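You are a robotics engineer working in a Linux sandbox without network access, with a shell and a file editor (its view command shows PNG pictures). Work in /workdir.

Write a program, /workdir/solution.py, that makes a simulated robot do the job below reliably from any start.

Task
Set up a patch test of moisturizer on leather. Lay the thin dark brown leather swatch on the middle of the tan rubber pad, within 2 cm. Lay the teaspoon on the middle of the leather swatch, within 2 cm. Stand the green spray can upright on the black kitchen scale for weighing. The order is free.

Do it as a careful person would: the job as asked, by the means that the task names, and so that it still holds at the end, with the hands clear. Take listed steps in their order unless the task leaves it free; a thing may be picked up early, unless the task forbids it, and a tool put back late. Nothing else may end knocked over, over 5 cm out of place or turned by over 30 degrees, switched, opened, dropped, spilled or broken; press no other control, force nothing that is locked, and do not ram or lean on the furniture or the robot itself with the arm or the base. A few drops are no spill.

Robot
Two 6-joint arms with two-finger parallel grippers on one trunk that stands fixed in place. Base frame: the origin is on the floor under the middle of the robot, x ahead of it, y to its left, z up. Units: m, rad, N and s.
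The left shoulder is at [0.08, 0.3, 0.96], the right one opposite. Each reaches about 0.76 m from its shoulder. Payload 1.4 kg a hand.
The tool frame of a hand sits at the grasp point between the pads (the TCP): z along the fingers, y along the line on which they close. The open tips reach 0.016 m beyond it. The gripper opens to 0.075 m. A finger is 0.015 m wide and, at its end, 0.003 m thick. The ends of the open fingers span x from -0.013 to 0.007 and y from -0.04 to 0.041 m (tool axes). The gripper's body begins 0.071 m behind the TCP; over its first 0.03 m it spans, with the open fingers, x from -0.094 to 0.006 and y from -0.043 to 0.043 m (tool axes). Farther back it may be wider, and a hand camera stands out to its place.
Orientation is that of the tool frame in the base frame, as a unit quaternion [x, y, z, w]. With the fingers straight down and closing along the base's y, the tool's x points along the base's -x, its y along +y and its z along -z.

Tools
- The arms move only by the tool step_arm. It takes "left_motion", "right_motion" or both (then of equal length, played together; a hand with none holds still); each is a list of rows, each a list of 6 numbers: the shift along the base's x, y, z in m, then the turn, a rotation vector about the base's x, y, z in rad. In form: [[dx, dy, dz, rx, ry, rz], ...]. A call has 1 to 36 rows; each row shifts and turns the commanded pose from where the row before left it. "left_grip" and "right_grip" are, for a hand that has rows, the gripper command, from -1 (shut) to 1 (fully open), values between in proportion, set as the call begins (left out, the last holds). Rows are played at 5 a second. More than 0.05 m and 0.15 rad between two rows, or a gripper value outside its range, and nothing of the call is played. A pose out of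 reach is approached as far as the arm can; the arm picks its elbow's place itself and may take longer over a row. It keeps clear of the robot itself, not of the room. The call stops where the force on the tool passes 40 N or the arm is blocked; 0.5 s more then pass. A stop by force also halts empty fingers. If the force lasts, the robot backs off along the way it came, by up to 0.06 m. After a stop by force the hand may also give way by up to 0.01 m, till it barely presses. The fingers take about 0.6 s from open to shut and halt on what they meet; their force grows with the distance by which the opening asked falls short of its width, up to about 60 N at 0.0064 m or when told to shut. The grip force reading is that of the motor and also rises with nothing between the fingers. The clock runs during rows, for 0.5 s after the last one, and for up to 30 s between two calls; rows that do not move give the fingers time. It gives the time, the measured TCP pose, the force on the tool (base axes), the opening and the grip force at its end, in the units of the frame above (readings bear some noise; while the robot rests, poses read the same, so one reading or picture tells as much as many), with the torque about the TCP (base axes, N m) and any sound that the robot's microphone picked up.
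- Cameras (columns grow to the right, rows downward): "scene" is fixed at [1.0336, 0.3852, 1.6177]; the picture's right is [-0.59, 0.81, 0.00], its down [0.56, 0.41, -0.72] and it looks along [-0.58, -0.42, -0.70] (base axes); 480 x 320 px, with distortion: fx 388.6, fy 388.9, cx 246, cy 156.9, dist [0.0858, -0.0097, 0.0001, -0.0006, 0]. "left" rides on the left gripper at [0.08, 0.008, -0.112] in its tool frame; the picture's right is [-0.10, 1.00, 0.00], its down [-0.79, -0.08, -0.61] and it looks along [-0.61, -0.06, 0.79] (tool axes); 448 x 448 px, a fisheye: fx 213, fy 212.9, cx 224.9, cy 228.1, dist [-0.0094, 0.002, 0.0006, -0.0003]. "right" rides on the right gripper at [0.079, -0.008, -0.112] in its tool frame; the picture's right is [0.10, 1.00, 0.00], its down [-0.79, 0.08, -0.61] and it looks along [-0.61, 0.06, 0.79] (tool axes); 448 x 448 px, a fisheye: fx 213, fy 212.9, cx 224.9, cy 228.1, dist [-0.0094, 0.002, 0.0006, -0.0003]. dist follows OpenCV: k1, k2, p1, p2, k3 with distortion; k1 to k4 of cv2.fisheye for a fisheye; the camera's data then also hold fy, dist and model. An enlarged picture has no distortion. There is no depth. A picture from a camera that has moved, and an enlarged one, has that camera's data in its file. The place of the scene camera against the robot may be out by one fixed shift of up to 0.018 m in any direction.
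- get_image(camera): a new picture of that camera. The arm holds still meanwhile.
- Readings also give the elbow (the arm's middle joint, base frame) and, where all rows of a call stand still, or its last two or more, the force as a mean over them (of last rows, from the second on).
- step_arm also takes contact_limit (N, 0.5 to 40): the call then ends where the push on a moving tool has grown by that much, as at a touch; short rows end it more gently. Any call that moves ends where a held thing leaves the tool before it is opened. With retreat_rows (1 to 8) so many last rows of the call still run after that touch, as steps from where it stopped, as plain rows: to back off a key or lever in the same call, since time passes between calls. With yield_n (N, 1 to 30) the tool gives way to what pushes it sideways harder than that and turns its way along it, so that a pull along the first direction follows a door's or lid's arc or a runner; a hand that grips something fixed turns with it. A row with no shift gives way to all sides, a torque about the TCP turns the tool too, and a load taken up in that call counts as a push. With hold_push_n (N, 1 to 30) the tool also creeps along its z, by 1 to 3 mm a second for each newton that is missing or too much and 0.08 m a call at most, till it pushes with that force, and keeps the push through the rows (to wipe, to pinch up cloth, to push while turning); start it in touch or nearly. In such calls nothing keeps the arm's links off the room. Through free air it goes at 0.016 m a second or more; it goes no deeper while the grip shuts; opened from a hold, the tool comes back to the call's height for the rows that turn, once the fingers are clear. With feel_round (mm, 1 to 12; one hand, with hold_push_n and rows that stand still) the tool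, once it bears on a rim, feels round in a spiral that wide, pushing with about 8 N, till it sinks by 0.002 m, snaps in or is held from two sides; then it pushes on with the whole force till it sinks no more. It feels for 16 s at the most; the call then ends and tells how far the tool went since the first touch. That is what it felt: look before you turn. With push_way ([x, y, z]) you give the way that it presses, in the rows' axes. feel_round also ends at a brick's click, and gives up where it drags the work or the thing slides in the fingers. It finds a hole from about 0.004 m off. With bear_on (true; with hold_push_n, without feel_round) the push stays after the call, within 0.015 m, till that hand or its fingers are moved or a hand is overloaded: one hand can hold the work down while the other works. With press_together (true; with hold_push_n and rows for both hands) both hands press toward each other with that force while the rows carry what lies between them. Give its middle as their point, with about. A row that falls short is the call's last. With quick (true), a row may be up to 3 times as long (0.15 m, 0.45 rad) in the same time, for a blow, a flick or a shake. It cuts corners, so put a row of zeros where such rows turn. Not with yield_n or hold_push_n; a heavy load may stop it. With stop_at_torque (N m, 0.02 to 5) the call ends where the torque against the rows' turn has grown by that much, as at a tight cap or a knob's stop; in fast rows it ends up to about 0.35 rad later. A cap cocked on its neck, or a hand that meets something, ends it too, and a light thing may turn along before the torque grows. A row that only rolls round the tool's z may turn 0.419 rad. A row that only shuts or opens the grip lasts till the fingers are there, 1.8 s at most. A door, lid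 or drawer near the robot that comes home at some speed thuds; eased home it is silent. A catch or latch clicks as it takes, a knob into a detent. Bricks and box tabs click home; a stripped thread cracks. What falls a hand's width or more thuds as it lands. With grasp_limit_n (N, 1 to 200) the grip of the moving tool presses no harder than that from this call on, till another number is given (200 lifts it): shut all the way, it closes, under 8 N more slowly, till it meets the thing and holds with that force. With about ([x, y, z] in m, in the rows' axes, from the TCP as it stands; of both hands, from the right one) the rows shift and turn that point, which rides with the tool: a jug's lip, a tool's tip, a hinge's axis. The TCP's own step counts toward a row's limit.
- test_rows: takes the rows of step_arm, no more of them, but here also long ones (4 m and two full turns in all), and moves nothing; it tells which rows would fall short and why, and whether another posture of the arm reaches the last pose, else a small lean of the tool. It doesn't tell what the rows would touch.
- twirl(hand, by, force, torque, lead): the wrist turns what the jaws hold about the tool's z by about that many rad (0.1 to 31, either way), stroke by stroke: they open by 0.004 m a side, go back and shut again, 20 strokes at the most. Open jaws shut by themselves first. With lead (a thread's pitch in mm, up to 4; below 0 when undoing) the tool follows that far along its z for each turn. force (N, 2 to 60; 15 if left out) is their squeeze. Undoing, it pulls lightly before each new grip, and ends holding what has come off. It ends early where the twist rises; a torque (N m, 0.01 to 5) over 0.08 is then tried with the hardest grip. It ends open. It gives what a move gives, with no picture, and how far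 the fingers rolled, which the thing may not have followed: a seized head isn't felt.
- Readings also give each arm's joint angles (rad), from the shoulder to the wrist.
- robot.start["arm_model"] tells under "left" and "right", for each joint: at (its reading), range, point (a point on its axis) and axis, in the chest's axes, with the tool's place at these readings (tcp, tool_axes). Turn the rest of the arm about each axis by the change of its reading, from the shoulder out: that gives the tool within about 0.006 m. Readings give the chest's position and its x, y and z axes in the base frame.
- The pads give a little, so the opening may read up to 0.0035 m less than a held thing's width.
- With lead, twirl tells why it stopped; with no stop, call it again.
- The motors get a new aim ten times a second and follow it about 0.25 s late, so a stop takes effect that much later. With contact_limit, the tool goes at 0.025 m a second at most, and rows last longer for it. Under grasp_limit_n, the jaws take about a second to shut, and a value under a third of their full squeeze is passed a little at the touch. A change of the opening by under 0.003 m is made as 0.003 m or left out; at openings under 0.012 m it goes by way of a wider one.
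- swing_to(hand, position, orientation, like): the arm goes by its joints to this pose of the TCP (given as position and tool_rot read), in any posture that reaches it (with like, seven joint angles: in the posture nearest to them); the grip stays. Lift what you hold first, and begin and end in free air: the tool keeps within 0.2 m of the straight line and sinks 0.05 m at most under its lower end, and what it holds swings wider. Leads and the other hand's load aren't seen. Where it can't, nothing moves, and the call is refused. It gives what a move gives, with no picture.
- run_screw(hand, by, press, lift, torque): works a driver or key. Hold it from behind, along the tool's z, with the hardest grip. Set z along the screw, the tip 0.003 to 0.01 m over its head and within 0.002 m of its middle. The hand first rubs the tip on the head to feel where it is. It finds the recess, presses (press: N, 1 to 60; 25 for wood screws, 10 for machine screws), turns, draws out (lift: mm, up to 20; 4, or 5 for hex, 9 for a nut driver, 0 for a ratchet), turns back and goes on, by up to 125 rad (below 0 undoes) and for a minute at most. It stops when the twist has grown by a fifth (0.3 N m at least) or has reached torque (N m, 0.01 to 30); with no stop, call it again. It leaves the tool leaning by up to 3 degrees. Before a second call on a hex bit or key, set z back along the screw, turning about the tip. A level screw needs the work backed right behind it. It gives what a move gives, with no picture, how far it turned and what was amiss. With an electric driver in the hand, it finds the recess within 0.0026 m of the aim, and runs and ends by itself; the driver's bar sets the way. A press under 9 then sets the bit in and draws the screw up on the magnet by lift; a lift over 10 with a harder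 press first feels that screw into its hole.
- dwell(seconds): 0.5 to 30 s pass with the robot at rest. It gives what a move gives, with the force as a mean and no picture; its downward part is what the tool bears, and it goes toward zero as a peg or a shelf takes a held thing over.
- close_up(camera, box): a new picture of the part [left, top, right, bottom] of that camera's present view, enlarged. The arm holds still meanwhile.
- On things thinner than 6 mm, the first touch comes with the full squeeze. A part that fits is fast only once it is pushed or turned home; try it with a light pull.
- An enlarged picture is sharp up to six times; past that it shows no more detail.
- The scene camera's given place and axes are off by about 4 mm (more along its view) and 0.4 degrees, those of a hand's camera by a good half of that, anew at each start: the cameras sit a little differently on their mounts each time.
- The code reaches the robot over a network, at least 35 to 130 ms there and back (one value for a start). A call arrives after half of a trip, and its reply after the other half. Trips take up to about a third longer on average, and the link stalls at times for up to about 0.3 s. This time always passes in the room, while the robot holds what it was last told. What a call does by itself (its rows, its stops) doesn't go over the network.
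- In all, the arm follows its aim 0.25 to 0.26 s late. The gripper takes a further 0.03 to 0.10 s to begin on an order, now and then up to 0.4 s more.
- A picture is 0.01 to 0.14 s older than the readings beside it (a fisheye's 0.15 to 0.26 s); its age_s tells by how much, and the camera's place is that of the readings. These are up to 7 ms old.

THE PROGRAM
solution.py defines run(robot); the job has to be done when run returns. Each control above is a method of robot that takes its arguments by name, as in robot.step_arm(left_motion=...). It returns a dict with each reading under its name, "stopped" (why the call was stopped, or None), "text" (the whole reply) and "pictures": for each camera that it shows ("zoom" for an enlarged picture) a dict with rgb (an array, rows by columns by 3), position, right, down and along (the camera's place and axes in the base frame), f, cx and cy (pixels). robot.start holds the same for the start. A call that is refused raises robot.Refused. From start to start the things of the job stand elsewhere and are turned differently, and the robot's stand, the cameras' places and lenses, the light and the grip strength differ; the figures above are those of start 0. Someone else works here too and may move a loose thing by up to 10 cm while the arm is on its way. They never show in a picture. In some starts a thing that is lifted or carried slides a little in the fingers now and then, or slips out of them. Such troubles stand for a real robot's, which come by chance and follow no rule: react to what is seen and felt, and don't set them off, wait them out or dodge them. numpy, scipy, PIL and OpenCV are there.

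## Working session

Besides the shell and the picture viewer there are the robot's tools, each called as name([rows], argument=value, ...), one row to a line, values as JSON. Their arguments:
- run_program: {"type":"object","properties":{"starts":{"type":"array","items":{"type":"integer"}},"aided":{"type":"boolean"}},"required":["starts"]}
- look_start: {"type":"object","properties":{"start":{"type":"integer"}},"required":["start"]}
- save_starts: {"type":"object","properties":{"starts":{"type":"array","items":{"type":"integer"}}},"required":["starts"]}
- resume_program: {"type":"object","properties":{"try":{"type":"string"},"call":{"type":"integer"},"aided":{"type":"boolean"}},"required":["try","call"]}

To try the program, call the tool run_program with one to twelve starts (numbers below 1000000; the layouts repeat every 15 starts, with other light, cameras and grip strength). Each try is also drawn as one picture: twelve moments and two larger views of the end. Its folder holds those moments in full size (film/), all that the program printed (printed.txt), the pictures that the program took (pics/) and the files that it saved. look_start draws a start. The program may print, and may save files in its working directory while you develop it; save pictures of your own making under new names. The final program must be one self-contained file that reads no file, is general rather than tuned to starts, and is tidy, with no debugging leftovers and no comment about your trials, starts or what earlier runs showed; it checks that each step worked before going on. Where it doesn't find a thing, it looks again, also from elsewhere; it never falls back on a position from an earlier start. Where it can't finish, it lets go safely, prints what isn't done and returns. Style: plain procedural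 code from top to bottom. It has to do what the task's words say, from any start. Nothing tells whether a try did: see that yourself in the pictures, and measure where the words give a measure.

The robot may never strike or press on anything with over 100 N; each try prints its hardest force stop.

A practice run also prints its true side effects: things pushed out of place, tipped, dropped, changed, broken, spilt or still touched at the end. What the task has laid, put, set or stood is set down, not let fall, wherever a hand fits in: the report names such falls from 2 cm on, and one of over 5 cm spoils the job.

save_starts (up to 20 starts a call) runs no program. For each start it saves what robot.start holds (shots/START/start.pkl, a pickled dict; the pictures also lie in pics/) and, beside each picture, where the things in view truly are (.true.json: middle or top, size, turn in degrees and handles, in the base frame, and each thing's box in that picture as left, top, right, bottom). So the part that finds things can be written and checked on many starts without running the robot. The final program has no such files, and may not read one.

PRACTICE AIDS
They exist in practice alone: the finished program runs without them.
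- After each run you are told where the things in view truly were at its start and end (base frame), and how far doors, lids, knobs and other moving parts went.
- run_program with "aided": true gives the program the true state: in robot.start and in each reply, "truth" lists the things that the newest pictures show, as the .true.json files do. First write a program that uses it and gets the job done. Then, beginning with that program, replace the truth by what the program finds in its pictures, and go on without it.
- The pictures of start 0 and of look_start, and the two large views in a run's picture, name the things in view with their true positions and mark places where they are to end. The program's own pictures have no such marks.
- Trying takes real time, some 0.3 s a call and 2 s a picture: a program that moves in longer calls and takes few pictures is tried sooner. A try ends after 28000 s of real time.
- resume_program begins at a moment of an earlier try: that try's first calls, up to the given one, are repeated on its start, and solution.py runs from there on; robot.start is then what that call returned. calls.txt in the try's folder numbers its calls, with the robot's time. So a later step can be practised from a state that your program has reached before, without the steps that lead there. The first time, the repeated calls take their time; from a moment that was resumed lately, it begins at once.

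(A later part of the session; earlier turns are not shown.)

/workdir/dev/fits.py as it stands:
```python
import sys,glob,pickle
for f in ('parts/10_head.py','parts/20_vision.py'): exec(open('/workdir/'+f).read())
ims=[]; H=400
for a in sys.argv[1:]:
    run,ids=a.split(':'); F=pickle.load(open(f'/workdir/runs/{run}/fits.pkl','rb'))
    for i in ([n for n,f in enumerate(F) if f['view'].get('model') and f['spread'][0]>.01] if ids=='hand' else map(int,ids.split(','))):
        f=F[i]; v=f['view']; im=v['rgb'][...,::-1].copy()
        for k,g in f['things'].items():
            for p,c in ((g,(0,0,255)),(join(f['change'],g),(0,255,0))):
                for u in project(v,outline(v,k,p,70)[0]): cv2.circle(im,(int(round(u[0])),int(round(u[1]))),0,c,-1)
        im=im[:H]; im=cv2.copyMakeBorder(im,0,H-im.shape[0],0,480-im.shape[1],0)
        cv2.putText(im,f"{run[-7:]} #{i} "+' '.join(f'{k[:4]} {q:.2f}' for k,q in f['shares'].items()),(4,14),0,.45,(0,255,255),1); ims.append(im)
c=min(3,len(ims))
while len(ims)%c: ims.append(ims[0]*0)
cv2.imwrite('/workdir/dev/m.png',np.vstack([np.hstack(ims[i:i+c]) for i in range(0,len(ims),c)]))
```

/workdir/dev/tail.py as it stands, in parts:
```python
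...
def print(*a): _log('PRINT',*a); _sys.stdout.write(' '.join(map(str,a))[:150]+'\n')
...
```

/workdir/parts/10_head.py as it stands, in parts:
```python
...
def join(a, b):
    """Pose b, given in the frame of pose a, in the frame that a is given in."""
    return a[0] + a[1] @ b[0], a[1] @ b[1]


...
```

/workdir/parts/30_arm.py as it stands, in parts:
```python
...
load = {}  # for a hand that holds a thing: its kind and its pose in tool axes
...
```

View /workdir/dev/m.png

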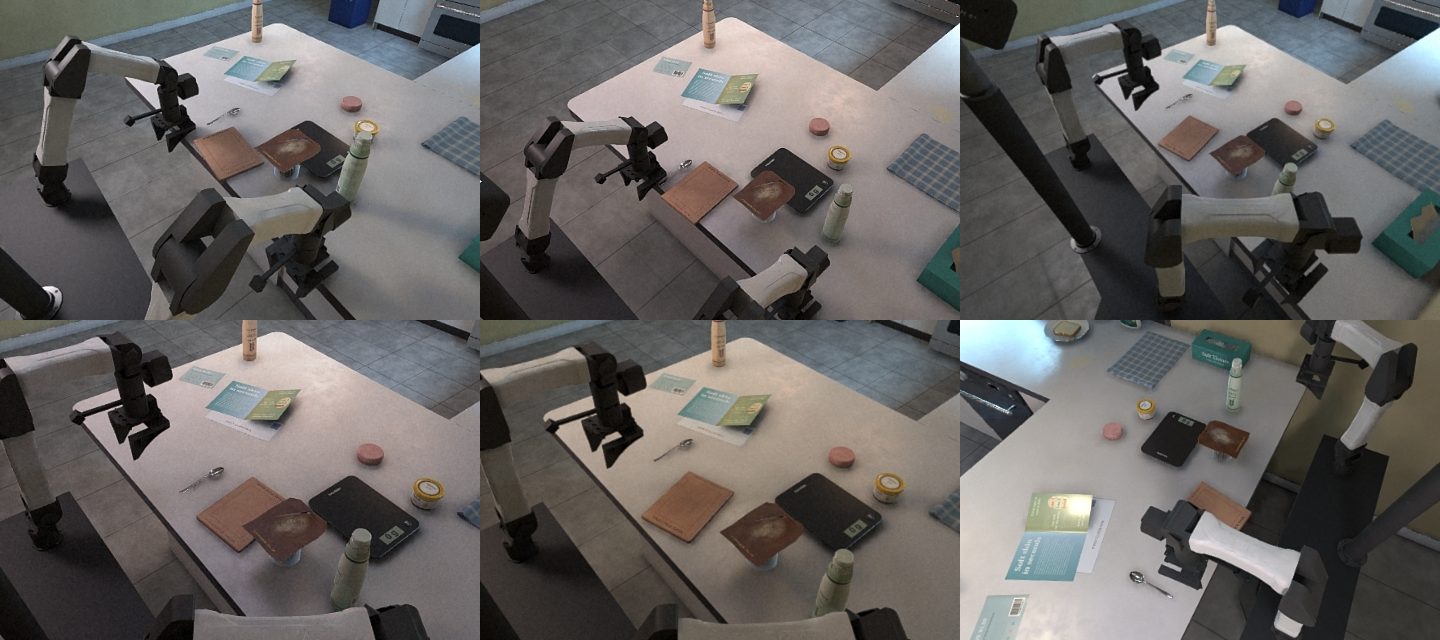

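run_program(starts=[418,525,550,559,47,529,40,49,513,545], aided=true)

```text
start 418: the program ran to its end; ended at 179 s after 139 calls; force stops 0; side effects: none; picture: runs/034_start418/film.png
truly, at the start (base frame, m): dry leather swatch middle [0.46, -0.07, 1.01], turned -90.0 degrees; silicone swatch pad middle [0.455, 0.137, 0.92], turned 102.0 degrees; teaspoon middle [0.459, 0.371, 0.921], turned 0.0 degrees; aloe moisturizer spray middle [0.41, -0.192, 1.009], turned -149.0 degrees; kitchen scale pan top [0.68, -0.065, 0.932], turned 0.0 degrees; aloe spray collar middle [0.41, -0.192, 1.111], turned to 0.0 degrees (shut 0.0, open 35.0); aloe spray button middle [0.41, -0.192, 1.126], slid to -0.0 (shut 0.0, open 0.004); cotton bud pot middle [0.46, -0.07, 0.961], turned -90.0 degrees; envelope middle [0.695, 0.385, 0.914], its own corners [[0.605, 0.48, 0.914], [0.687, 0.254, 0.917], [0.785, 0.29, 0.917], [0.703, 0.516, 0.914]], 100% lying open
truly, at the end (base frame, m): dry leather swatch middle [0.449, 0.129, 0.927], turned -75.0 degrees; silicone swatch pad middle [0.455, 0.137, 0.92], turned 102.0 degrees; teaspoon middle [0.449, 0.127, 0.935], turned -11.0 degrees; aloe moisturizer spray middle [0.688, -0.062, 1.028], turned -141.0 degrees; kitchen scale pan top [0.68, -0.065, 0.932], turned 0.0 degrees; envelope middle [0.695, 0.385, 0.914], its own corners [[0.605, 0.48, 0.914], [0.687, 0.254, 0.917], [0.785, 0.29, 0.917], [0.703, 0.516, 0.914]], 100% lying open
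truly, parts that move: aloe spray collar turns from 0 (shut) to 35 (open) degrees: 0 at the start, 0 to 0 on the way, 0 at the end; aloe spray button slides from 0 (shut) to 4 (open) mm: -0 at the start, -0 to -0 on the way, -0 at the end; kitchen scale tare button slides from 0 (shut) to 2 (open) mm: -0 at the start, -0 to -0 on the way, -0 at the end
the left hand does not see the spoon where it should be

start 525: the program ran to its end; ended at 462 s after 392 calls; force stops 0; side effects: none; picture: runs/034_start525/film.png
truly, at the start (base frame, m): dry leather swatch middle [0.61, -0.07, 1.01], turned -90.0 degrees; silicone swatch pad middle [0.522, 0.104, 0.92], turned 172.0 degrees; teaspoon middle [0.616, 0.264, 0.921], turned 0.0 degrees; aloe moisturizer spray middle [0.666, -0.235, 1.009], turned 87.0 degrees; kitchen scale pan top [0.744, -0.032, 0.932], turned 0.0 degrees; cotton bud pot middle [0.61, -0.07, 0.961], turned -90.0 degrees; aloe spray collar middle [0.666, -0.235, 1.111], turned to 0.0 degrees (shut 0.0, open 35.0); aloe spray button middle [0.666, -0.235, 1.126], slid to -0.0 (shut 0.0, open 0.004); kitchen scale middle [0.744, -0.05, 0.923], turned 0.0 degrees
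truly, at the end (base frame, m): dry leather swatch middle [0.525, 0.104, 0.927], turned -70.0 degrees; silicone swatch pad middle [0.522, 0.104, 0.92], turned 172.0 degrees; teaspoon middle [0.536, 0.101, 0.935], turned -6.0 degrees; aloe moisturizer spray middle [0.744, -0.078, 1.027], turned 112.0 degrees; kitchen scale pan top [0.744, -0.032, 0.932], turned 0.0 degrees
truly, parts that move: aloe spray collar turns from 0 (shut) to 35 (open) degrees: 0 at the start, 0 to 0 on the way, 0 at the end; aloe spray button slides from 0 (shut) to 4 (open) mm: -0 at the start, -0 to -0 on the way, -0 at the end; kitchen scale tare button slides from 0 (shut) to 2 (open) mm: -0 at the start, -0 to -0 on the way, -0 at the end
the scale has been moved
no way to stand the can on the scale
no way to stand the can on the scale
no way to stand the can on the scale
no way to stand the can on the scale
the scale has been moved
no way to stand the can on the scale
no way to stand the can on the scale
the scale has been moved
the left hand does not see the spoon where it should be

start 550: the program ran to its end; ended at 174 s after 140 calls; force stops 0; side effects: none; picture: runs/034_start550/film.png
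truly, at the start (base frame, m): dry leather swatch middle [0.61, -0.07, 1.01], turned -90.0 degrees; silicone swatch pad middle [0.528, 0.122, 0.92], turned 93.0 degrees; teaspoon middle [0.522, 0.234, 0.921], turned 0.0 degrees; aloe moisturizer spray middle [0.688, -0.257, 1.009], turned 15.0 degrees; kitchen scale pan top [0.764, -0.032, 0.932], turned 0.0 degrees; cotton bud pot middle [0.61, -0.07, 0.961], turned -90.0 degrees; aloe spray collar middle [0.688, -0.257, 1.111], turned to 0.0 degrees (shut 0.0, open 35.0); aloe spray button middle [0.688, -0.257, 1.126], slid to -0.0 (shut 0.0, open 0.004); kitchen scale middle [0.764, -0.05, 0.923], turned 0.0 degrees
truly, at the end (base frame, m): dry leather swatch middle [0.53, 0.129, 0.927], turned -90.0 degrees; silicone swatch pad middle [0.528, 0.122, 0.92], turned 93.0 degrees; teaspoon middle [0.53, 0.127, 0.935], turned 1.0 degrees; aloe moisturizer spray middle [0.752, -0.062, 1.027], turned 53.0 degrees; kitchen scale pan top [0.764, -0.032, 0.932], turned 0.0 degrees
truly, parts that move: aloe spray collar turns from 0 (shut) to 35 (open) degrees: 0 at the start, 0 to 0 on the way, 0 at the end; aloe spray button slides from 0 (shut) to 4 (open) mm: -0 at the start, -0 to -0 on the way, -0 at the end; kitchen scale tare button slides from 0 (shut) to 2 (open) mm: -0 at the start, -0 to -0 on the way, -0 at the end

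start 559: the program ran to its end; ended at 202 s after 166 calls; force stops 0; side effects: none; picture: runs/034_start559/film.png
truly, at the start (base frame, m): dry leather swatch middle [0.46, -0.12, 1.01], turned -90.0 degrees; silicone swatch pad middle [0.429, 0.117, 0.92], turned -73.0 degrees; teaspoon middle [0.523, 0.321, 0.921], turned 0.0 degrees; aloe moisturizer spray middle [0.449, -0.313, 1.009], turned -124.0 degrees; kitchen scale pan top [0.68, -0.105, 0.932], turned 0.0 degrees; aloe spray collar middle [0.449, -0.313, 1.111], turned to 0.0 degrees (shut 0.0, open 35.0); aloe spray button middle [0.449, -0.313, 1.126], slid to -0.0 (shut 0.0, open 0.004); envelope middle [0.695, 0.335, 0.914], its own corners [[0.605, 0.43, 0.914], [0.687, 0.204, 0.917], [0.785, 0.24, 0.917], [0.703, 0.466, 0.914]], 100% lying open; cotton bud pot middle [0.46, -0.12, 0.961], turned -90.0 degrees
truly, at the end (base frame, m): dry leather swatch middle [0.433, 0.121, 0.927], turned -91.0 degrees; silicone swatch pad middle [0.429, 0.117, 0.92], turned -73.0 degrees; teaspoon middle [0.434, 0.121, 0.935], turned 1.0 degrees; aloe moisturizer spray middle [0.687, -0.101, 1.027], turned -94.0 degrees; kitchen scale pan top [0.68, -0.105, 0.932], turned 0.0 degrees; envelope middle [0.695, 0.335, 0.914], its own corners [[0.605, 0.43, 0.914], [0.687, 0.204, 0.917], [0.785, 0.24, 0.917], [0.703, 0.466, 0.914]], 100% lying open; cotton bud pot middle [0.46, -0.12, 0.962], turned -90.0 degrees
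truly, parts that move: aloe spray collar turns from 0 (shut) to 35 (open) degrees: 0 at the start, 0 to 0 on the way, 0 at the end; aloe spray button slides from 0 (shut) to 4 (open) mm: -0 at the start, -0 to -0 on the way, -0 at the end; kitchen scale tare button slides from 0 (shut) to 2 (open) mm: -0 at the start, -0 to -0 on the way, -0 at the end

start 47: the program ran to its end; ended at 279 s after 247 calls; force stops 0; side effects: none; picture: runs/034_start47/film.png
truly, at the start (base frame, m): dry leather swatch middle [0.46, -0.12, 1.01], turned -90.0 degrees; silicone swatch pad middle [0.466, 0.029, 0.92], turned 97.0 degrees; teaspoon middle [0.442, 0.189, 0.921], turned 0.0 degrees; aloe moisturizer spray middle [0.473, -0.283, 1.009], turned -141.0 degrees; kitchen scale pan top [0.68, -0.135, 0.932], turned 0.0 degrees; aloe spray collar middle [0.473, -0.283, 1.111], turned to 0.0 degrees (shut 0.0, open 35.0); aloe spray button middle [0.473, -0.283, 1.126], slid to -0.0 (shut 0.0, open 0.004); envelope middle [0.695, 0.335, 0.914], its own corners [[0.605, 0.43, 0.914], [0.687, 0.204, 0.917], [0.785, 0.24, 0.917], [0.703, 0.466, 0.914]], 100% lying open; cotton bud pot middle [0.46, -0.12, 0.961], turned -90.0 degrees
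truly, at the end (base frame, m): dry leather swatch middle [0.464, 0.03, 0.927], turned -76.0 degrees; silicone swatch pad middle [0.466, 0.029, 0.92], turned 97.0 degrees; teaspoon middle [0.468, 0.027, 0.935], turned -10.0 degrees; aloe moisturizer spray middle [0.66, -0.149, 1.027], turned -123.0 degrees; kitchen scale pan top [0.68, -0.135, 0.932], turned 0.0 degrees; envelope middle [0.695, 0.335, 0.914], its own corners [[0.605, 0.43, 0.914], [0.687, 0.204, 0.917], [0.785, 0.24, 0.917], [0.703, 0.466, 0.914]], 100% lying open; cotton bud pot middle [0.46, -0.12, 0.962], turned -90.0 degrees
truly, parts that move: aloe spray collar turns from 0 (shut) to 35 (open) degrees: 0 at the start, 0 to 0 on the way, 0 at the end; aloe spray button slides from 0 (shut) to 4 (open) mm: -0 at the start, -0 to -0 on the way, -0 at the end; kitchen scale tare button slides from 0 (shut) to 2 (open) mm: -0 at the start, -0 to -0 on the way, -0 at the end
the can has slid down in the fingers
the scale has been moved
the scale has been moved
the scale has been moved
the scale has been moved
the scale has been moved

start 529: the program ran to its end; ended at 208 s after 173 calls; force stops 0; side effects: none; picture: runs/034_start529/film.png
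truly, at the start (base frame, m): dry leather swatch middle [0.46, -0.12, 1.01], turned -90.0 degrees; silicone swatch pad middle [0.429, 0.117, 0.92], turned -73.0 degrees; teaspoon middle [0.523, 0.321, 0.921], turned 0.0 degrees; aloe moisturizer spray middle [0.449, -0.313, 1.009], turned -124.0 degrees; kitchen scale pan top [0.68, -0.105, 0.932], turned 0.0 degrees; aloe spray collar middle [0.449, -0.313, 1.111], turned to 0.0 degrees (shut 0.0, open 35.0); aloe spray button middle [0.449, -0.313, 1.126], slid to -0.0 (shut 0.0, open 0.004); envelope middle [0.695, 0.335, 0.914], its own corners [[0.605, 0.43, 0.914], [0.687, 0.204, 0.917], [0.785, 0.24, 0.917], [0.703, 0.466, 0.914]], 100% lying open; cotton bud pot middle [0.46, -0.12, 0.961], turned -90.0 degrees
truly, at the end (base frame, m): dry leather swatch middle [0.428, 0.124, 0.927], turned -89.0 degrees; silicone swatch pad middle [0.429, 0.117, 0.92], turned -73.0 degrees; teaspoon middle [0.431, 0.124, 0.935], turned -28.0 degrees; aloe moisturizer spray middle [0.689, -0.1, 1.027], turned -96.0 degrees; kitchen scale pan top [0.68, -0.105, 0.932], turned 0.0 degrees; envelope middle [0.695, 0.335, 0.914], its own corners [[0.605, 0.43, 0.914], [0.687, 0.204, 0.917], [0.785, 0.24, 0.917], [0.703, 0.466, 0.914]], 100% lying open; cotton bud pot middle [0.46, -0.12, 0.962], turned -90.0 degrees
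truly, parts that move: aloe spray collar turns from 0 (shut) to 35 (open) degrees: 0 at the start, 0 to 0 on the way, 0 at the end; aloe spray button slides from 0 (shut) to 4 (open) mm: -0 at the start, -0 to -0 on the way, -0 at the end; kitchen scale tare button slides from 0 (shut) to 2 (open) mm: -0 at the start, -0 to -0 on the way, -0 at the end
the spoon has slipped out of the left hand
the left hand does not see the spoon where it should be

start 40: the program ran to its end; ended at 202 s after 170 calls; force stops 0; side effects: none; picture: runs/034_start40/film.png
truly, at the start (base frame, m): dry leather swatch middle [0.61, -0.07, 1.01], turned -90.0 degrees; silicone swatch pad middle [0.528, 0.122, 0.92], turned 93.0 degrees; teaspoon middle [0.522, 0.234, 0.921], turned 0.0 degrees; aloe moisturizer spray middle [0.688, -0.257, 1.009], turned 15.0 degrees; kitchen scale pan top [0.764, -0.032, 0.932], turned 0.0 degrees; cotton bud pot middle [0.61, -0.07, 0.961], turned -90.0 degrees; aloe spray collar middle [0.688, -0.257, 1.111], turned to 0.0 degrees (shut 0.0, open 35.0); aloe spray button middle [0.688, -0.257, 1.126], slid to -0.0 (shut 0.0, open 0.004); kitchen scale middle [0.764, -0.05, 0.923], turned 0.0 degrees
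truly, at the end (base frame, m): dry leather swatch middle [0.531, 0.129, 0.927], turned -91.0 degrees; silicone swatch pad middle [0.528, 0.122, 0.92], turned 93.0 degrees; teaspoon middle [0.536, 0.128, 0.935], turned -10.0 degrees; aloe moisturizer spray middle [0.738, -0.072, 1.027], turned 45.0 degrees; kitchen scale pan top [0.764, -0.032, 0.932], turned 0.0 degrees; cotton bud pot middle [0.61, -0.07, 0.962], turned -90.0 degrees
truly, parts that move: aloe spray collar turns from 0 (shut) to 35 (open) degrees: 0 at the start, 0 to 0 on the way, 0 at the end; aloe spray button slides from 0 (shut) to 4 (open) mm: -0 at the start, -0 to -0 on the way, -0 at the end; kitchen scale tare button slides from 0 (shut) to 2 (open) mm: -0 at the start, -0 to -0 on the way, -0 at the end
the left hand does not see the spoon where it should be

start 49: the program ran to its end; ended at 159 s after 130 calls; force stops 0; side effects: none; picture: runs/034_start49/film.png
truly, at the start (base frame, m): dry leather swatch middle [0.46, -0.12, 1.01], turned -90.0 degrees; silicone swatch pad middle [0.429, 0.117, 0.92], turned -73.0 degrees; teaspoon middle [0.523, 0.321, 0.921], turned 0.0 degrees; aloe moisturizer spray middle [0.449, -0.313, 1.009], turned -124.0 degrees; kitchen scale pan top [0.68, -0.105, 0.932], turned 0.0 degrees; aloe spray collar middle [0.449, -0.313, 1.111], turned to 0.0 degrees (shut 0.0, open 35.0); aloe spray button middle [0.449, -0.313, 1.126], slid to -0.0 (shut 0.0, open 0.004); envelope middle [0.695, 0.335, 0.914], its own corners [[0.605, 0.43, 0.914], [0.687, 0.204, 0.917], [0.785, 0.24, 0.917], [0.703, 0.466, 0.914]], 100% lying open; cotton bud pot middle [0.46, -0.12, 0.961], turned -90.0 degrees
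truly, at the end (base frame, m): dry leather swatch middle [0.429, 0.118, 0.927], turned -88.0 degrees; silicone swatch pad middle [0.429, 0.117, 0.92], turned -73.0 degrees; teaspoon middle [0.43, 0.118, 0.935], turned -10.0 degrees; aloe moisturizer spray middle [0.688, -0.098, 1.027], turned -97.0 degrees; kitchen scale pan top [0.68, -0.105, 0.932], turned 0.0 degrees; envelope middle [0.695, 0.335, 0.914], its own corners [[0.605, 0.43, 0.914], [0.687, 0.204, 0.917], [0.785, 0.24, 0.917], [0.703, 0.466, 0.914]], 100% lying open; cotton bud pot middle [0.46, -0.12, 0.962], turned -90.0 degrees
truly, parts that move: aloe spray collar turns from 0 (shut) to 35 (open) degrees: 0 at the start, 0 to 0 on the way, 0 at the end; aloe spray button slides from 0 (shut) to 4 (open) mm: -0 at the start, -0 to -0 on the way, -0 at the end; kitchen scale tare button slides from 0 (shut) to 2 (open) mm: -0 at the start, -0 to -0 on the way, -0 at the end

start 513: the program ran to its end; ended at 397 s after 307 calls; force stops 0; side effects: none; picture: runs/034_start513/film.png
truly, at the start (base frame, m): dry leather swatch middle [0.61, -0.07, 1.01], turned -90.0 degrees; silicone swatch pad middle [0.54, 0.117, 0.92], turned -82.0 degrees; teaspoon middle [0.561, 0.407, 0.921], turned 0.0 degrees; aloe moisturizer spray middle [0.561, -0.272, 1.009], turned 38.0 degrees; kitchen scale pan top [0.751, -0.032, 0.932], turned 0.0 degrees; aloe spray collar middle [0.561, -0.272, 1.111], turned to 0.0 degrees (shut 0.0, open 35.0); aloe spray button middle [0.561, -0.272, 1.126], slid to -0.0 (shut 0.0, open 0.004); cotton bud pot middle [0.61, -0.07, 0.961], turned -90.0 degrees
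truly, at the end (base frame, m): dry leather swatch middle [0.535, 0.121, 0.927], turned -80.0 degrees; silicone swatch pad middle [0.54, 0.117, 0.92], turned -82.0 degrees; teaspoon middle [0.531, 0.122, 0.935], turned 11.0 degrees; aloe moisturizer spray middle [0.734, -0.061, 1.027], turned 77.0 degrees; kitchen scale pan top [0.751, -0.032, 0.932], turned 0.0 degrees; cotton bud pot middle [0.61, -0.07, 0.962], turned -90.0 degrees
truly, parts that move: aloe spray collar turns from 0 (shut) to 35 (open) degrees: 0 at the start, 0 to 0 on the way, 0 at the end; aloe spray button slides from 0 (shut) to 4 (open) mm: -0 at the start, -0 to -0 on the way, -0 at the end; kitchen scale tare button slides from 0 (shut) to 2 (open) mm: -0 at the start, -0 to -0 on the way, -0 at the end
the left hand does not see the spoon where it should be

start 545: the program ran to its end; ended at 162 s after 136 calls; force stops 0; side effects: none; picture: runs/034_start545/film.png
truly, at the start (base frame, m): dry leather swatch middle [0.46, -0.12, 1.01], turned -90.0 degrees; silicone swatch pad middle [0.384, 0.105, 0.92], turned -99.0 degrees; teaspoon middle [0.438, 0.38, 0.921], turned 0.0 degrees; aloe moisturizer spray middle [0.522, -0.343, 1.009], turned -174.0 degrees; kitchen scale pan top [0.646, -0.082, 0.932], turned 0.0 degrees; aloe spray collar middle [0.522, -0.343, 1.111], turned to 0.0 degrees (shut 0.0, open 35.0); aloe spray button middle [0.522, -0.343, 1.126], slid to -0.0 (shut 0.0, open 0.004); envelope middle [0.695, 0.335, 0.914], its own corners [[0.605, 0.43, 0.914], [0.687, 0.204, 0.917], [0.785, 0.24, 0.917], [0.703, 0.466, 0.914]], 100% lying open; cotton bud pot middle [0.46, -0.12, 0.961], turned -90.0 degrees
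truly, at the end (base frame, m): dry leather swatch middle [0.382, 0.111, 0.927], turned -92.0 degrees; silicone swatch pad middle [0.384, 0.105, 0.92], turned -99.0 degrees; teaspoon middle [0.385, 0.11, 0.935], turned -28.0 degrees; aloe moisturizer spray middle [0.657, -0.083, 1.027], turned -133.0 degrees; kitchen scale pan top [0.646, -0.082, 0.932], turned 0.0 degrees; cotton bud pot middle [0.46, -0.12, 0.962], turned -90.0 degrees; aloe spray collar middle [0.657, -0.083, 1.129], turned to 0.0 degrees (shut 0.0, open 35.0)
truly, parts that move: aloe spray collar turns from 0 (shut) to 35 (open) degrees: 0 at the start, 0 to 0 on the way, 0 at the end; aloe spray button slides from 0 (shut) to 4 (open) mm: -0 at the start, -0 to -0 on the way, -0 at the end; kitchen scale tare button slides from 0 (shut) to 2 (open) mm: -0 at the start, -0 to -0 on the way, -0 at the end
```

```bash
cd /workdir && for s in 525 47; do echo == $s; grep "JOB\|PRINT\|zoom.* scale=" runs/034_start$s/log.txt | sed 's/measure>fit_either_way//' | cut -c1-170 | head -70; done
```

```text
== 525
  fit#1 zoom find> scale=0.47 at [733 -35 925] d=[-5 -6 7] rot=[0.  0.  1.5]
  fit#2 zoom find> scale=0.18 at [785 -124 921] d=[-2 -1 7] rot=[ 0.   0.  -0.8]
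JOB swatch {'pad': '[542 103 914]', 'scale': '[743 -27 914]', 'swatch': '[633 -70 1009]', 'pot': '[633 -70 914]', 'can': '[690 -237 914]', 'spoon': '[636 263 914]'}
  fit#30 zoom find> scale=0.50 at [738 -31 920] d=[-4 -4 6] rot=[0.  0.  0.2]
  fit#31 zoom find> scale=0.53 at [739 -30 919] d=[-2 -1 3] rot=[0.  0.  1.5]
  fit#32 zoom find> scale=0.28 at [787 -14 887] d=[-12 -5 -18] rot=[0.  0.  1.2]
  fit#33 zoom find> scale=0.33 at [760 -32 915] d=[-1 1 1] rot=[ 0.   0.  -2.7]
JOB can {'pad': '[542 103 914]', 'scale': '[743 -27 914]', 'swatch': '[544 102 926]', 'pot': '[633 -70 914]', 'can': '[690 -238 914]', 'spoon': '[636 263 914]'}
  fit#45 zoom confirm> scale=0.35 at [746 -31 917] d=[2 -4 3] rot=[ 0.   0.  -5.2]
  fit#46 zoom find> scale=0.33 at [746 -32 917] d=[3 -5 3] rot=[ 0.   0.  -5.4]
  fit#47 zoom find> scale=0.46 at [859 53 913] d=[2 4 -4] rot=[ 0.   0.  -2.6]
  fit#48 zoom find> scale=0.34 at [740 -84 918] d=[-0 9 4] rot=[ 0.   0.  -6.7]
PRINT the scale has been moved
  fit#53 zoom find> scale=0.39 at [866 59 922] d=[8 7 8] rot=[ 0.  0. -0.]
  fit#54 zoom find> scale=0.34 at [738 -85 921] d=[-1 6 3] rot=[ 0.   0.  -0.3]
  fit#55 zoom find> scale=0.42 at [874 64 925] d=[-3 2 4] rot=[ 0.   0.  -5.2]
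  fit#56 zoom find> scale=0.44 at [895 77 920] d=[8 3 6] rot=[ 0.   0.  -0.3]
PRINT no way to stand the can on the scale
  fit#62 zoom find> scale=0.22 at [864 38 909] d=[5 -15 -5] rot=[0.  0.  1.1]
  fit#63 zoom find> scale=0.36 at [728 -68 926] d=[2 -2 3] rot=[0.  0.  0.9]
  fit#64 zoom find> scale=0.29 at [689 -160 926] d=[-0 -4 10] rot=[0.  0.  1.2]
PRINT no way to stand the can on the scale
  fit#70 zoom find> scale=0.31 at [864 32 910] d=[6 -21 -4] rot=[ 0.   0.  -1.5]
  fit#71 zoom find> scale=0.33 at [710 -139 911] d=[6 0 -1] rot=[0.  0.  3.1]
  fit#72 zoom find> scale=0.35 at [730 -54 926] d=[9 3 10] rot=[ 0.   0.  -2.5]
  fit#73 zoom find> scale=0.31 at [738 -48 914] d=[-2 -2 0] rot=[0.  0.  0.8]
PRINT no way to stand the can on the scale
  fit#79 zoom find> scale=0.30 at [863 30 911] d=[5 -22 -3] rot=[ 0.   0.  -1.6]
  fit#80 zoom find> scale=0.38 at [706 -143 916] d=[4 0 3] rot=[0. 0. 5.]
  fit#81 zoom find> scale=0.31 at [703 -62 914] d=[-11 0 -2] rot=[ 0.   0.  -4.5]
PRINT no way to stand the can on the scale
  fit#87 zoom find> scale=0.20 at [854 49 912] d=[-4 -4 -2] rot=[0.  0.  2.2]
  fit#88 zoom find> scale=0.50 at [739 -30 919] d=[-2 -2 4] rot=[0.  0.  1.8]
  fit#89 zoom find> scale=0.23 at [795 -17 894] d=[-5 -9 -11] rot=[ 0.   0.  -4.6]
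  fit#90 zoom find> scale=0.32 at [764 -39 908] d=[-11 -8 -6] rot=[ 0.   0.  -6.3]
JOB can {'pad': '[542 102 914]', 'scale': '[744 -26 914]', 'swatch': '[544 102 926]', 'pot': '[633 -70 914]', 'can': '[698 -234 914]', 'spoon': '[637 263 914]'}
  fit#102 zoom confirm> scale=0.32 at [737 -36 923] d=[-6 -10 9] rot=[ 0.   0.  -2.8]
  fit#103 zoom find> scale=0.34 at [741 -23 913] d=[-3 3 -1] rot=[0.  0.  5.2]
  fit#104 zoom find> scale=0.48 at [860 55 918] d=[1 3 -0] rot=[ 0.   0.  -2.4]
  fit#105 zoom find> scale=0.39 at [740 -84 919] d=[-2 5 4] rot=[0.  0.  0.6]
PRINT the scale has been moved
  fit#110 zoom find> scale=0.40 at [872 64 927] d=[8 5 13] rot=[0.  0.  0.2]
  fit#111 zoom find> scale=0.42 at [881 70 924] d=[-1 2 5] rot=[ 0.   0.  -5.1]
  fit#112 zoom find> scale=0.44 at [735 -85 923] d=[-6 6 7] rot=[ 0.   0.  -3.5]
PRINT no way to stand the can on the scale
  fit#166 zoom find> scale=0.26 at [869 44 906] d=[4 -15 -8] rot=[0.  0.  3.8]
  fit#167 zoom find> scale=0.37 at [747 -65 918] d=[9 -6 -3] rot=[ 0.   0.  -2.6]
  fit#168 zoom find> scale=0.30 at [707 -148 920] d=[5 1 2] rot=[ 0.   0.  -0.4]
PRINT no way to stand the can on the scale
  fit#174 zoom find> scale=0.24 at [861 51 906] d=[-4 -8 -8] rot=[0.  0.  0.4]
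  fit#175 zoom find> scale=0.48 at [710 -63 920] d=[-4 -6 6] rot=[0.  0.  2.1]
  fit#176 zoom find> scale=0.34 at [719 -132 919] d=[0 -0 5] rot=[0. 0. 3.]
  fit#181 zoom confirm> scale=0.32 at [723 -60 920] d=[8 -1 6] rot=[0.  0.  0.4]
  fit#182 zoom find> scale=0.30 at [727 -60 921] d=[12 -0 7] rot=[ 0.  0. -0.]
  fit#183 zoom find> scale=0.53 at [756 -63 927] d=[-5 -1 10] rot=[0.  0.  2.6]
  fit#184 zoom find> scale=0.36 at [806 22 912] d=[7 9 -2] rot=[ 0.   0.  -0.3]
PRINT the scale has been moved
  fit#186 zoom find> scale=0.56 at [774 -46 909] d=[6 8 -5] rot=[ 0.   0.  -0.1]
  fit#187 zoom find> scale=0.32 at [725 -142 911] d=[3 -8 -3] rot=[ 0.   0.  -1.5]
  fit#188 zoom find> scale=0.38 at [719 -44 909] d=[-1 1 -3] rot=[ 0.  0. 10.]
  fit#193 zoom confirm> scale=0.44 at [774 -44 912] d=[4 6 -2] rot=[0.  0.  0.3]
  fit#194 zoom find> scale=0.43 at [770 -45 914] d=[0 4 0] rot=[0.  0.  0.7]
  fit#195 zoom find> scale=0.39 at [841 51 917] d=[-1 3 5] rot=[ 0.   0.  -1.2]
  fit#196 zoom find> scale=0.40 at [738 -85 921] d=[-3 4 5] rot=[0. 0. 1.]
  fit#199 zoom confirm> scale=0.52 at [783 -39 902] d=[13 11 -12] rot=[0.  0.  0.8]
  fit#200 zoom find> scale=0.55 at [782 -39 902] d=[12 11 -12] rot=[0. 0. 1.]
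  fit#201 zoom find> scale=0.55 at [756 -62 927] d=[-9 -3 10] rot=[0. 0. 2.]
  fit#202 zoom find> scale=0.38 at [818 8 915] d=[-0 9 0] rot=[ 0.   0.  -2.7]
  fit#204 zoom find> scale=0.64 at [784 -38 901] d=[14 11 -13] rot=[0.  0.  0.9]
  fit#205 zoom find> scale=0.58 at [753 -64 929] d=[-10 -4 11] rot=[0.  0.  0.6]
== 47
  fit#1 zoom find> scale=0.84 at [685 -151 898] d=[20 19 -20] rot=[0.  0.  1.1]
JOB swatch {'pad': '[459 23 914]', 'scale': '[672 -158 914]', 'swatch': '[451 -127 1009]', 'pot': '[451 -127 914]', 'can': '[463 -290 914]', 'spoon': '[435 181 914]'}
  fit#28 zoom find> scale=0.84 at [688 -149 894] d=[17 9 -20] rot=[ 0.   0.  -0.1]
JOB can {'pad': '[459 23 914]', 'scale': '[672 -158 914]', 'swatch': '[456 21 926]', 'pot': '[451 -127 914]', 'can': '[463 -290 914]', 'spoon': '[434 181 914]'}
PRINT the can has slid down in the fingers
  fit#43 zoom find> scale=0.81 at [688 -149 895] d=[16 9 -19] rot=[ 0.  0. -0.]
JOB can {'pad': '[459 23 914]', 'scale': '[672 -158 914]', 'swatch': '[455 21 926]', 'pot': '[451 -127 914]', 'can': '[458 -287 914]', 'spoon': '[434 181 914]'}
  fit#55 zoom confirm> scale=0.61 at [687 -150 898] d=[14 8 -16] rot=[ 0.   0.  -0.1]
  fit#56 zoom find> scale=0.57 at [659 -159 926] d=[-14 -1 12] rot=[ 0.   0.  -0.1]
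  fit#57 zoom find> scale=0.48 at [871 14 922] d=[-7 -5 6] rot=[ 0.   0.  -1.8]
  fit#58 zoom find> scale=0.42 at [424 662 908] d=[0 -4 -5] rot=[0.  0.  2.2]
  fit#61 zoom confirm> scale=0.58 at [668 -170 916] d=[-5 -12 2] rot=[0. 0. 0.]
  fit#62 zoom find> scale=0.60 at [660 -172 923] d=[-12 -13 9] rot=[0.  0.  0.8]
  fit#63 zoom find> scale=0.45 at [820 -18 905] d=[3 3 -6] rot=[0.  0.  1.5]
  fit#64 zoom find> scale=0.44 at [874 6 905] d=[-5 0 -0] rot=[ 0.  0. -1.]
  fit#65 zoom find> scale=0.45 at [865 1 912] d=[1 1 -2] rot=[ 0.   0.  -0.1]
PRINT the scale has been moved
  fit#69 zoom find> scale=0.58 at [664 -171 920] d=[-4 -4 6] rot=[ 0.  0. -1.]
  fit#70 zoom find> scale=0.44 at [889 13 916] d=[-7 -3 4] rot=[ 0.   0.  -2.8]
  fit#71 zoom find> scale=0.43 at [832 -12 912] d=[-1 1 -2] rot=[0.  0.  1.4]
  fit#86 zoom confirm> scale=0.57 at [656 -172 928] d=[-13 -4 14] rot=[0.  0.  0.8]
  fit#87 zoom find> scale=0.61 at [658 -160 927] d=[-11 9 13] rot=[0.  0.  0.7]
  fit#88 zoom find> scale=0.41 at [893 24 917] d=[-1 1 3] rot=[ 0.   0.  -0.4]
  fit#89 zoom find> scale=0.55 at [828 -8 912] d=[-3 -0 -2] rot=[ 0.   0.  -1.3]
PRINT the scale has been moved
  fit#91 zoom find> scale=0.72 at [686 -150 897] d=[18 4 -17] rot=[ 0.   0.  -0.1]
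  fit#96 zoom confirm> scale=0.58 at [658 -160 927] d=[-14 -1 13] rot=[ 0.  0. -0.]
  fit#97 zoom find> scale=0.55 at [658 -159 927] d=[-14 -1 13] rot=[0.  0.  0.1]
  fit#98 zoom find> scale=0.38 at [888 26 924] d=[-7 -4 10] rot=[ 0.   0.  -0.7]
  fit#99 zoom find> scale=0.38 at [417 667 918] d=[-5 -1 3] rot=[0.  0.  1.4]
  fit#102 zoom confirm> scale=0.53 at [669 -168 914] d=[-3 -10 0] rot=[0.  0.  0.4]
  fit#103 zoom find> scale=0.60 at [665 -171 918] d=[-7 -12 4] rot=[0.  0.  0.1]
  fit#104 zoom find> scale=0.42 at [826 -15 905] d=[3 4 -8] rot=[0.  0.  2.4]
  fit#105 zoom find> scale=0.45 at [887 12 903] d=[1 4 -4] rot=[ 0.   0.  -3.2]
PRINT the scale has been moved
  fit#107 zoom find> scale=0.76 at [659 -169 926] d=[-10 -0 12] rot=[ 0.   0.  -0.5]
  fit#112 zoom confirm> scale=0.66 at [662 -158 922] d=[-6 6 8] rot=[0.  0.  0.2]
PRINT the scale has been moved
  fit#114 zoom find> scale=0.75 at [661 -168 924] d=[-8 -14 10] rot=[ 0.   0.  -0.1]
  fit#119 zoom confirm> scale=0.57 at [658 -172 926] d=[-11 -9 12] rot=[0.  0.  0.8]
  fit#120 zoom find> scale=0.57 at [659 -159 926] d=[-10 4 12] rot=[0.  0.  0.2]
  fit#121 zoom find> scale=0.47 at [906 26 925] d=[-3 -2 11] rot=[ 0.   0.  -0.5]
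  fit#122 zoom find> scale=0.42 at [413 690 918] d=[-3 -4 3] rot=[0.  0.  4.9]
PRINT the scale has been moved
  fit#126 zoom find> scale=0.75 at [689 -149 895] d=[20 5 -19] rot=[ 0.   0.  -0.2]
JOB spoon {'pad': '[459 23 914]', 'scale': '[673 -158 914]', 'swatch': '[456 21 926]', 'pot': '[451 -127 914]', 'can': '[650 -157 932]', 'spoon': '[434 181 914]'}
  fit#147 zoom find> scale=0.78 at [689 -149 894] d=[16 9 -20] rot=[0.  0.  0.1]
```

```bash
cd /workdir && for s in 513; do echo == $s; grep "JOB\|PRINT\|fit#\|search" runs/034_start$s/log.txt | sed 's/measure>fit_either_way//; s/F=.*//' | cut -c1-130 | head -60; done
```

```text
== 513
  fit#0 zoom find> pad=0.69 at [540 113 905] d=[-4 6 -6] rot=[0.  0.  0.4]
  fit#1 zoom find> scale=0.77 at [766 -69 928] d=[8 -2 10] rot=[0.  0.  0.6]
  fit#2 zoom find> swatch=0.96 at [612 -80 1002] d=[-2 1 -4] rot=[0.  0.  0.1]
  fit#3 zoom find> swatch=0.76 at [613 -80 1003] d=[1 -0 2] rot=[ 0.   0.  -0.6]
  fit#4 zoom find> can=0.91 at [576 -285 922] d=[3 0 4] rot=[0.  0.  1.6]
  fit#5 zoom find> spoon=0.99 at [567 395 913] d=[-0 2 -1] rot=[-4.4  0.9 -4.5]
  fit#6 zoom find> spoon=0.43 at [560 393 916] d=[-7 -2 3] rot=[  0.  -10.1   5.3]
JOB swatch {'pad': '[546 109 914]', 'scale': '[760 -65 914]', 'swatch': '[617 -82 1009]', 'pot': '[617 -82 914]', 'can': '[569 -28
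  fit#7 zoom confirm> swatch=0.97 at [613 -80 1002] d=[-5 2 -7] rot=[ 0.  0. -0.]
  fit#8 zoom confirm> swatch=0.76 at [613 -80 1003] d=[1 -0 1] rot=[ 0.   0.  -0.6]
  fit#9 hand take_swatch>locate_hand pad=0.68 scale=0.55 swatch=0.60 spoon=0.00 at [448 -261 1068] d=[-2 16 -3] rot=[-0.   0.8 -0.
  fit#10 hand take_swatch>locate_hand swatch=0.58 at [616 -68 1004] d=[0 -1 0] rot=[ 0.  -0.   0.1]
  fit#11 zoom confirm> swatch=0.96 at [613 -80 1002] d=[-5 2 -7] rot=[ 0.   0.  -0.1]
  fit#12 zoom confirm> swatch=0.76 at [613 -80 1003] d=[1 -0 1] rot=[ 0.   0.  -0.6]
  fit#13 zoom confirm> swatch=0.93 at [613 -80 1003] d=[-4 2 -6] rot=[0. 0. 0.]
  fit#14 zoom confirm> swatch=0.76 at [613 -80 1002] d=[-0 0 -1] rot=[ 0.   0.  -0.3]
  fit#15 zoom confirm> pad=0.63 at [542 109 908] d=[-4 0 -6] rot=[ 0.  0. -0.]
  fit#16 zoom find> pad=0.71 at [543 108 909] d=[-3 -1 -5] rot=[ 0.   0.  -0.1]
  fit#17 hand lay_swatch>locate_hand pad=0.74 spoon=0.00 at [461 -61 1040] d=[-2 3 -4] rot=[ 0.7 -1.8  0.7]
  fit#18 hand lay_swatch>locate_hand pad=0.62 at [546 114 914] d=[0 -0 -0] rot=[-0.1 -0.  -0.1]
  fit#19 zoom lay_swatch>see_load swatch=0.59 at [497 65 1012] d=[0 2 -0] rot=[-0.4 -2.2 -0.1]
  fit#20 zoom confirm> pad=0.71 at [544 108 910] d=[-2 -1 -4] rot=[0.  0.  0.1]
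  fit#21 zoom lay_swatch>see_load swatch=0.61 at [502 64 984] d=[4 -1 0] rot=[-0.1  1.9  1.3]
  fit#22 zoom confirm> pad=0.68 at [546 106 914] d=[0 -3 0] rot=[0.  0.  0.1]
  fit#23 zoom find> pad=0.93 at [542 109 908] d=[-4 -0 -6] rot=[0.  0.  0.1]
  fit#24 zoom find> scale=0.85 at [755 -60 908] d=[-5 5 -6] rot=[ 0.   0.  -0.1]
  fit#25 zoom find> swatch=0.99 at [537 111 920] d=[-9 2 -6] rot=[0.  0.  0.1]
  fit#26 zoom find> swatch=0.82 at [536 112 919] d=[-1 1 -1] rot=[ 0.   0.  -0.3]
  fit#27 zoom find> can=0.90 at [576 -284 922] d=[6 0 8] rot=[0. 0. 1.]
  fit#28 zoom find> spoon=0.99 at [567 395 914] d=[-0 0 -0] rot=[-4.5  0.7  0.5]
  fit#29 zoom find> spoon=0.41 at [559 392 917] d=[-8 -3 3] rot=[ -0.9 -11.6   4.4]
JOB can {'pad': '[547 106 914]', 'scale': '[757 -62 914]', 'swatch': '[541 108 926]', 'pot': '[617 -82 914]', 'can': '[569 -284 91
  fit#30 hand take_can>locate_hand scale=0.49 can=0.92 at [354 -313 990] d=[3 -14 8] rot=[-0.5  1.3  2.1]
  fit#31 hand take_can>locate_hand can=0.77 at [570 -291 917] d=[0 0 0] rot=[0.1 0.  0. ]
  fit#32 hand take_can>locate_hand scale=0.46 can=0.90 at [399 -297 962] d=[0 1 1] rot=[0.6 0.6 0. ]
  fit#33 hand take_can>locate_hand can=0.81 at [569 -283 914] d=[-1 0 0] rot=[ 0.  0. -0.]
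  fit#34 hand take_can>locate_hand scale=0.36 can=0.87 at [450 -294 960] d=[-2 2 -0] rot=[-0.1  0.   0.2]
  fit#35 hand take_can>locate_hand can=0.82 at [567 -282 914] d=[-0 -0 0] rot=[-0.  0.  0.]
  fit#36 zoom confirm> scale=0.40 at [761 -67 922] d=[3 -5 8] rot=[0.  0.  1.6]
  fit#37 zoom find> scale=0.42 at [761 -67 922] d=[3 -5 8] rot=[0.  0.  1.6]
  fit#38 zoom find> scale=0.47 at [761 -67 924] d=[3 -1 7] rot=[0.  0.  0.3]
  fit#39 zoom find> scale=0.16 at [798 -13 909] d=[-0 -6 -3] rot=[ 0.   0.  -2.6]
  fit#40 hand stand_can>see_load can=0.53 at [721 -86 1108] d=[-3 -2 0] rot=[ 0.7 -0.9  0. ]
  fit#41 zoom stand_can>see_load can=0.80 at [727 -87 1107] d=[3 -4 -0] rot=[0.6 0.2 0. ]
  fit#42 zoom confirm> scale=0.46 at [762 -70 930] d=[4 -8 16] rot=[0.  0.  1.4]
  fit#43 zoom find> scale=0.45 at [761 -69 925] d=[4 -7 11] rot=[0.  0.  2.4]
  fit#44 zoom find> scale=0.55 at [762 -71 932] d=[4 -4 14] rot=[0.  0.  1.2]
  fit#45 zoom find> scale=0.13 at [800 20 912] d=[1 2 -1] rot=[0.  0.  3.7]
  fit#46 zoom find> pad=0.88 at [542 108 908] d=[-4 3 -6] rot=[0. 0. 0.]
  fit#47 zoom find> scale=0.38 at [761 -68 923] d=[3 -6 9] rot=[0.  0.  2.3]
  fit#48 zoom find> scale=0.41 at [761 -69 925] d=[3 -3 8] rot=[0.  0.  2.3]
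  fit#49 zoom find> scale=0.19 at [801 20 913] d=[1 2 0] rot=[0.  0.  2.9]
  fit#50 zoom find> swatch=0.97 at [538 111 921] d=[-4 3 -5] rot=[ 0.   0.  -0.1]
  fit#51 zoom find> swatch=0.82 at [537 111 920] d=[-1 1 -1] rot=[ 0.   0.  -0.2]
  fit#52 zoom find> can=0.90 at [748 -75 941] d=[1 -1 9] rot=[0.  0.  0.6]
  fit#53 zoom find> spoon=0.99 at [567 395 914] d=[-0 0 -0] rot=[-4.5  0.7  0.6]
  fit#54 zoom find> spoon=0.41 at [560 392 917] d=[-8 -3 3] rot=[ -1.9 -11.3   5. ]
c99 t120.0 search>travel l n10 d=[-29 -167 -2] p=[278 182 1081] z=1.0809 
  fit#55 hand search>orient_hand pad=0.84 swatch=0.85 can=0.48 spoon=0.00 at [172 255 1138] d=[0 7 4] rot=[0.1 0.3 0.7]
  fit#56 hand find> scale=0.45 at [767 -68 915] d=[10 -6 1] rot=[0.  0.  0.9]
```

```bash
cd /workdir && python3 dev/fits.py 034_start525:30,45,47,204 034_start47:28,61,107 034_start513:24,47
```

```text
(no output)
```

View /workdir/dev/m.png

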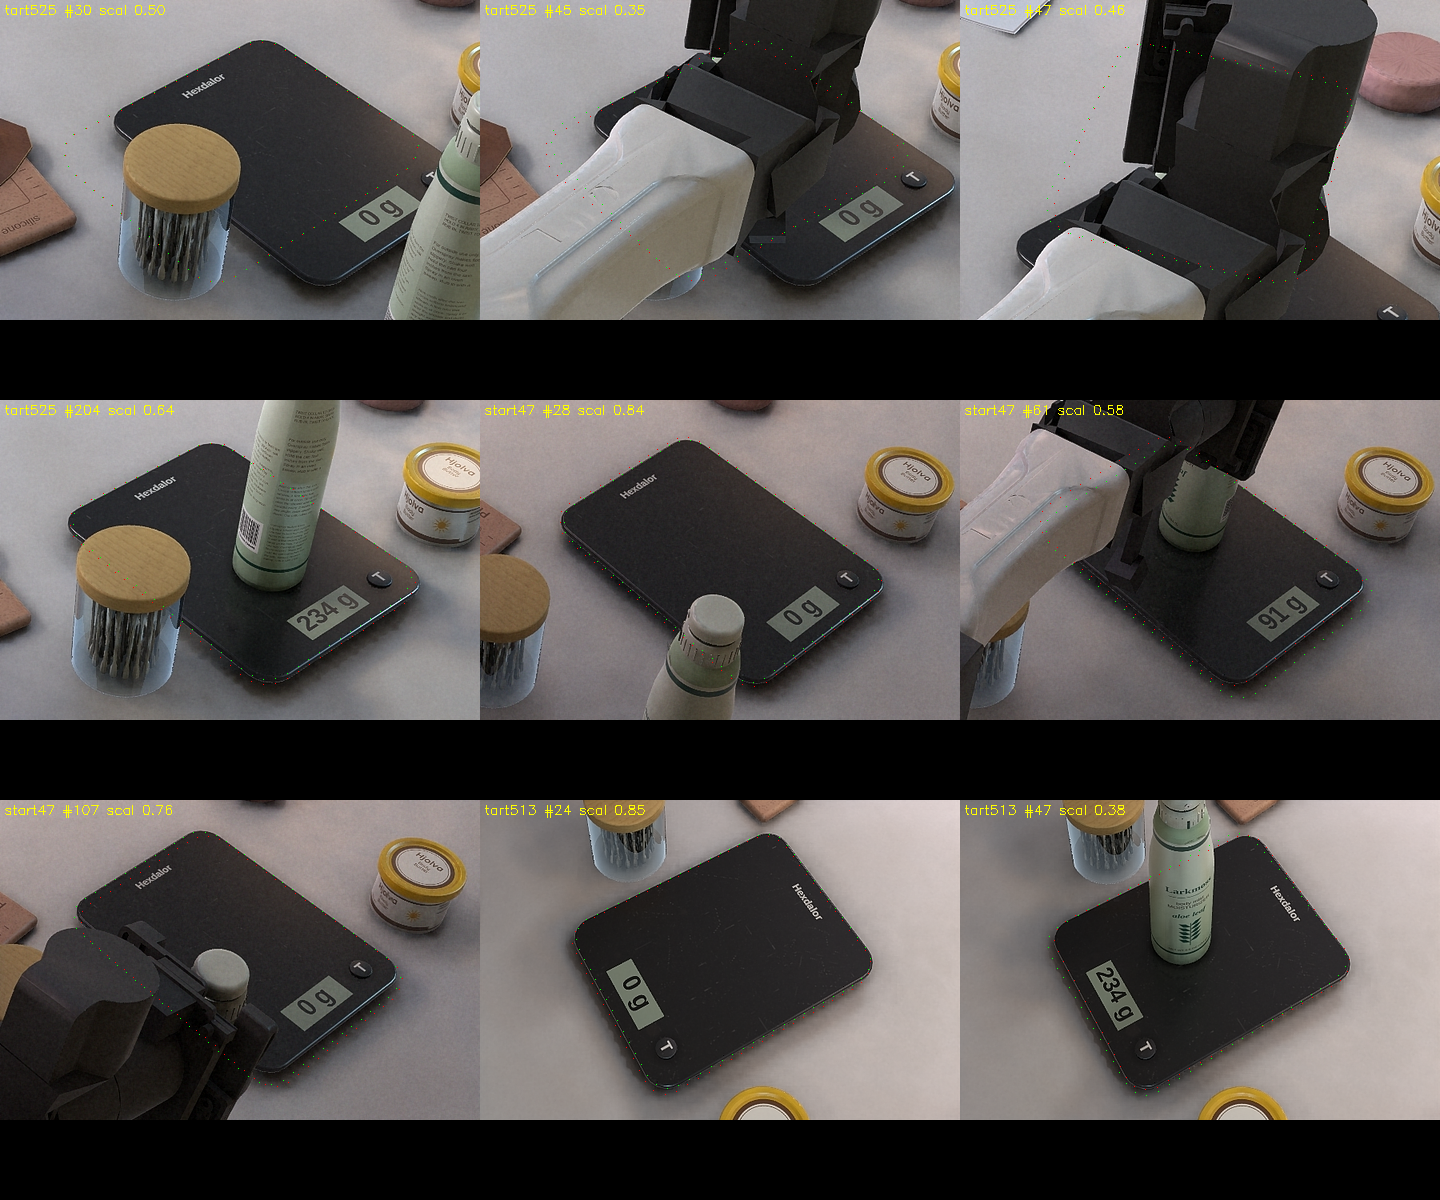

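```bash
cd /workdir && cat > dev/t39.py <<'E'
# gather scale close-ups (second survey: arms parked, swatch gone; last survey: can on it)
import os; os.environ['OMP_NUM_THREADS']='1'
import sys,glob,pickle,re
for f in sorted(glob.glob('/workdir/parts/*.py')): exec(open(f).read())
out=[];seen=set()
for p in sorted(glob.glob('runs/0[23]*/fits.pkl'))[::-1]:
    s=int(p.split('start')[1].split('/')[0])
    if s in seen: continue
    try: F=pickle.load(open(p,'rb'))
    except Exception as e: continue
    S=[n for n,f in enumerate(F) if list(f['things'])==['scale'] and f['view'].get('model') is None and f['who'].startswith('find') and list(F[n-1]['things'])==['pad']]
    if len(S)<3: continue
    seen.add(s)
    for n in (S[1],S[-1]):
        f,g=F[n],F[n-1]; pad=join(g['change'],g['things']['pad'])
        out.append(dict(start=s,n=n,view=f['view'],pose=join(f['change'],f['things']['scale']),share=f['shares']['scale'],pad=pad,padshare=g['shares']['pad']))
pickle.dump(out,open('/tmp/scales.pkl','wb')); print(len(out),len(seen))
A=np.array([(o['share'],o['pose'][0][2]-o['pad'][0][2]) for o in out]); print(np.percentile(A,[0,5,25,50,75,95,100],axis=0).round(3))
E
time python3 dev/t39.py
python3 - <<'E'
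import pickle,cv2,numpy as np
O=pickle.load(open('/tmp/scales.pkl','rb'))
pick=[o for o in O[::2] if o['start'] in (47,513,545,350)]
ims=[cv2.resize((255*(o['view']['rgb'][...,::-1]/255.)**0.55).astype(np.uint8),None,fx=1.6,fy=1.6,interpolation=cv2.INTER_CUBIC) for o in pick]
cv2.imwrite('/workdir/dev/m.png',np.vstack([np.hstack(ims[:2]),np.hstack(ims[2:4] if len(ims)>3 else [ims[-1]]*2)]))
E
```

```text
140 70
[[ 0.451 -0.02 ]
 [ 0.617 -0.017]
 [ 0.726 -0.01 ]
 [ 0.825 -0.006]
 [ 0.909  0.   ]
 [ 0.959  0.012]
 [ 0.983  0.027]]
real	0m4.973s
user	0m0.961s
sys	0m1.558s
```

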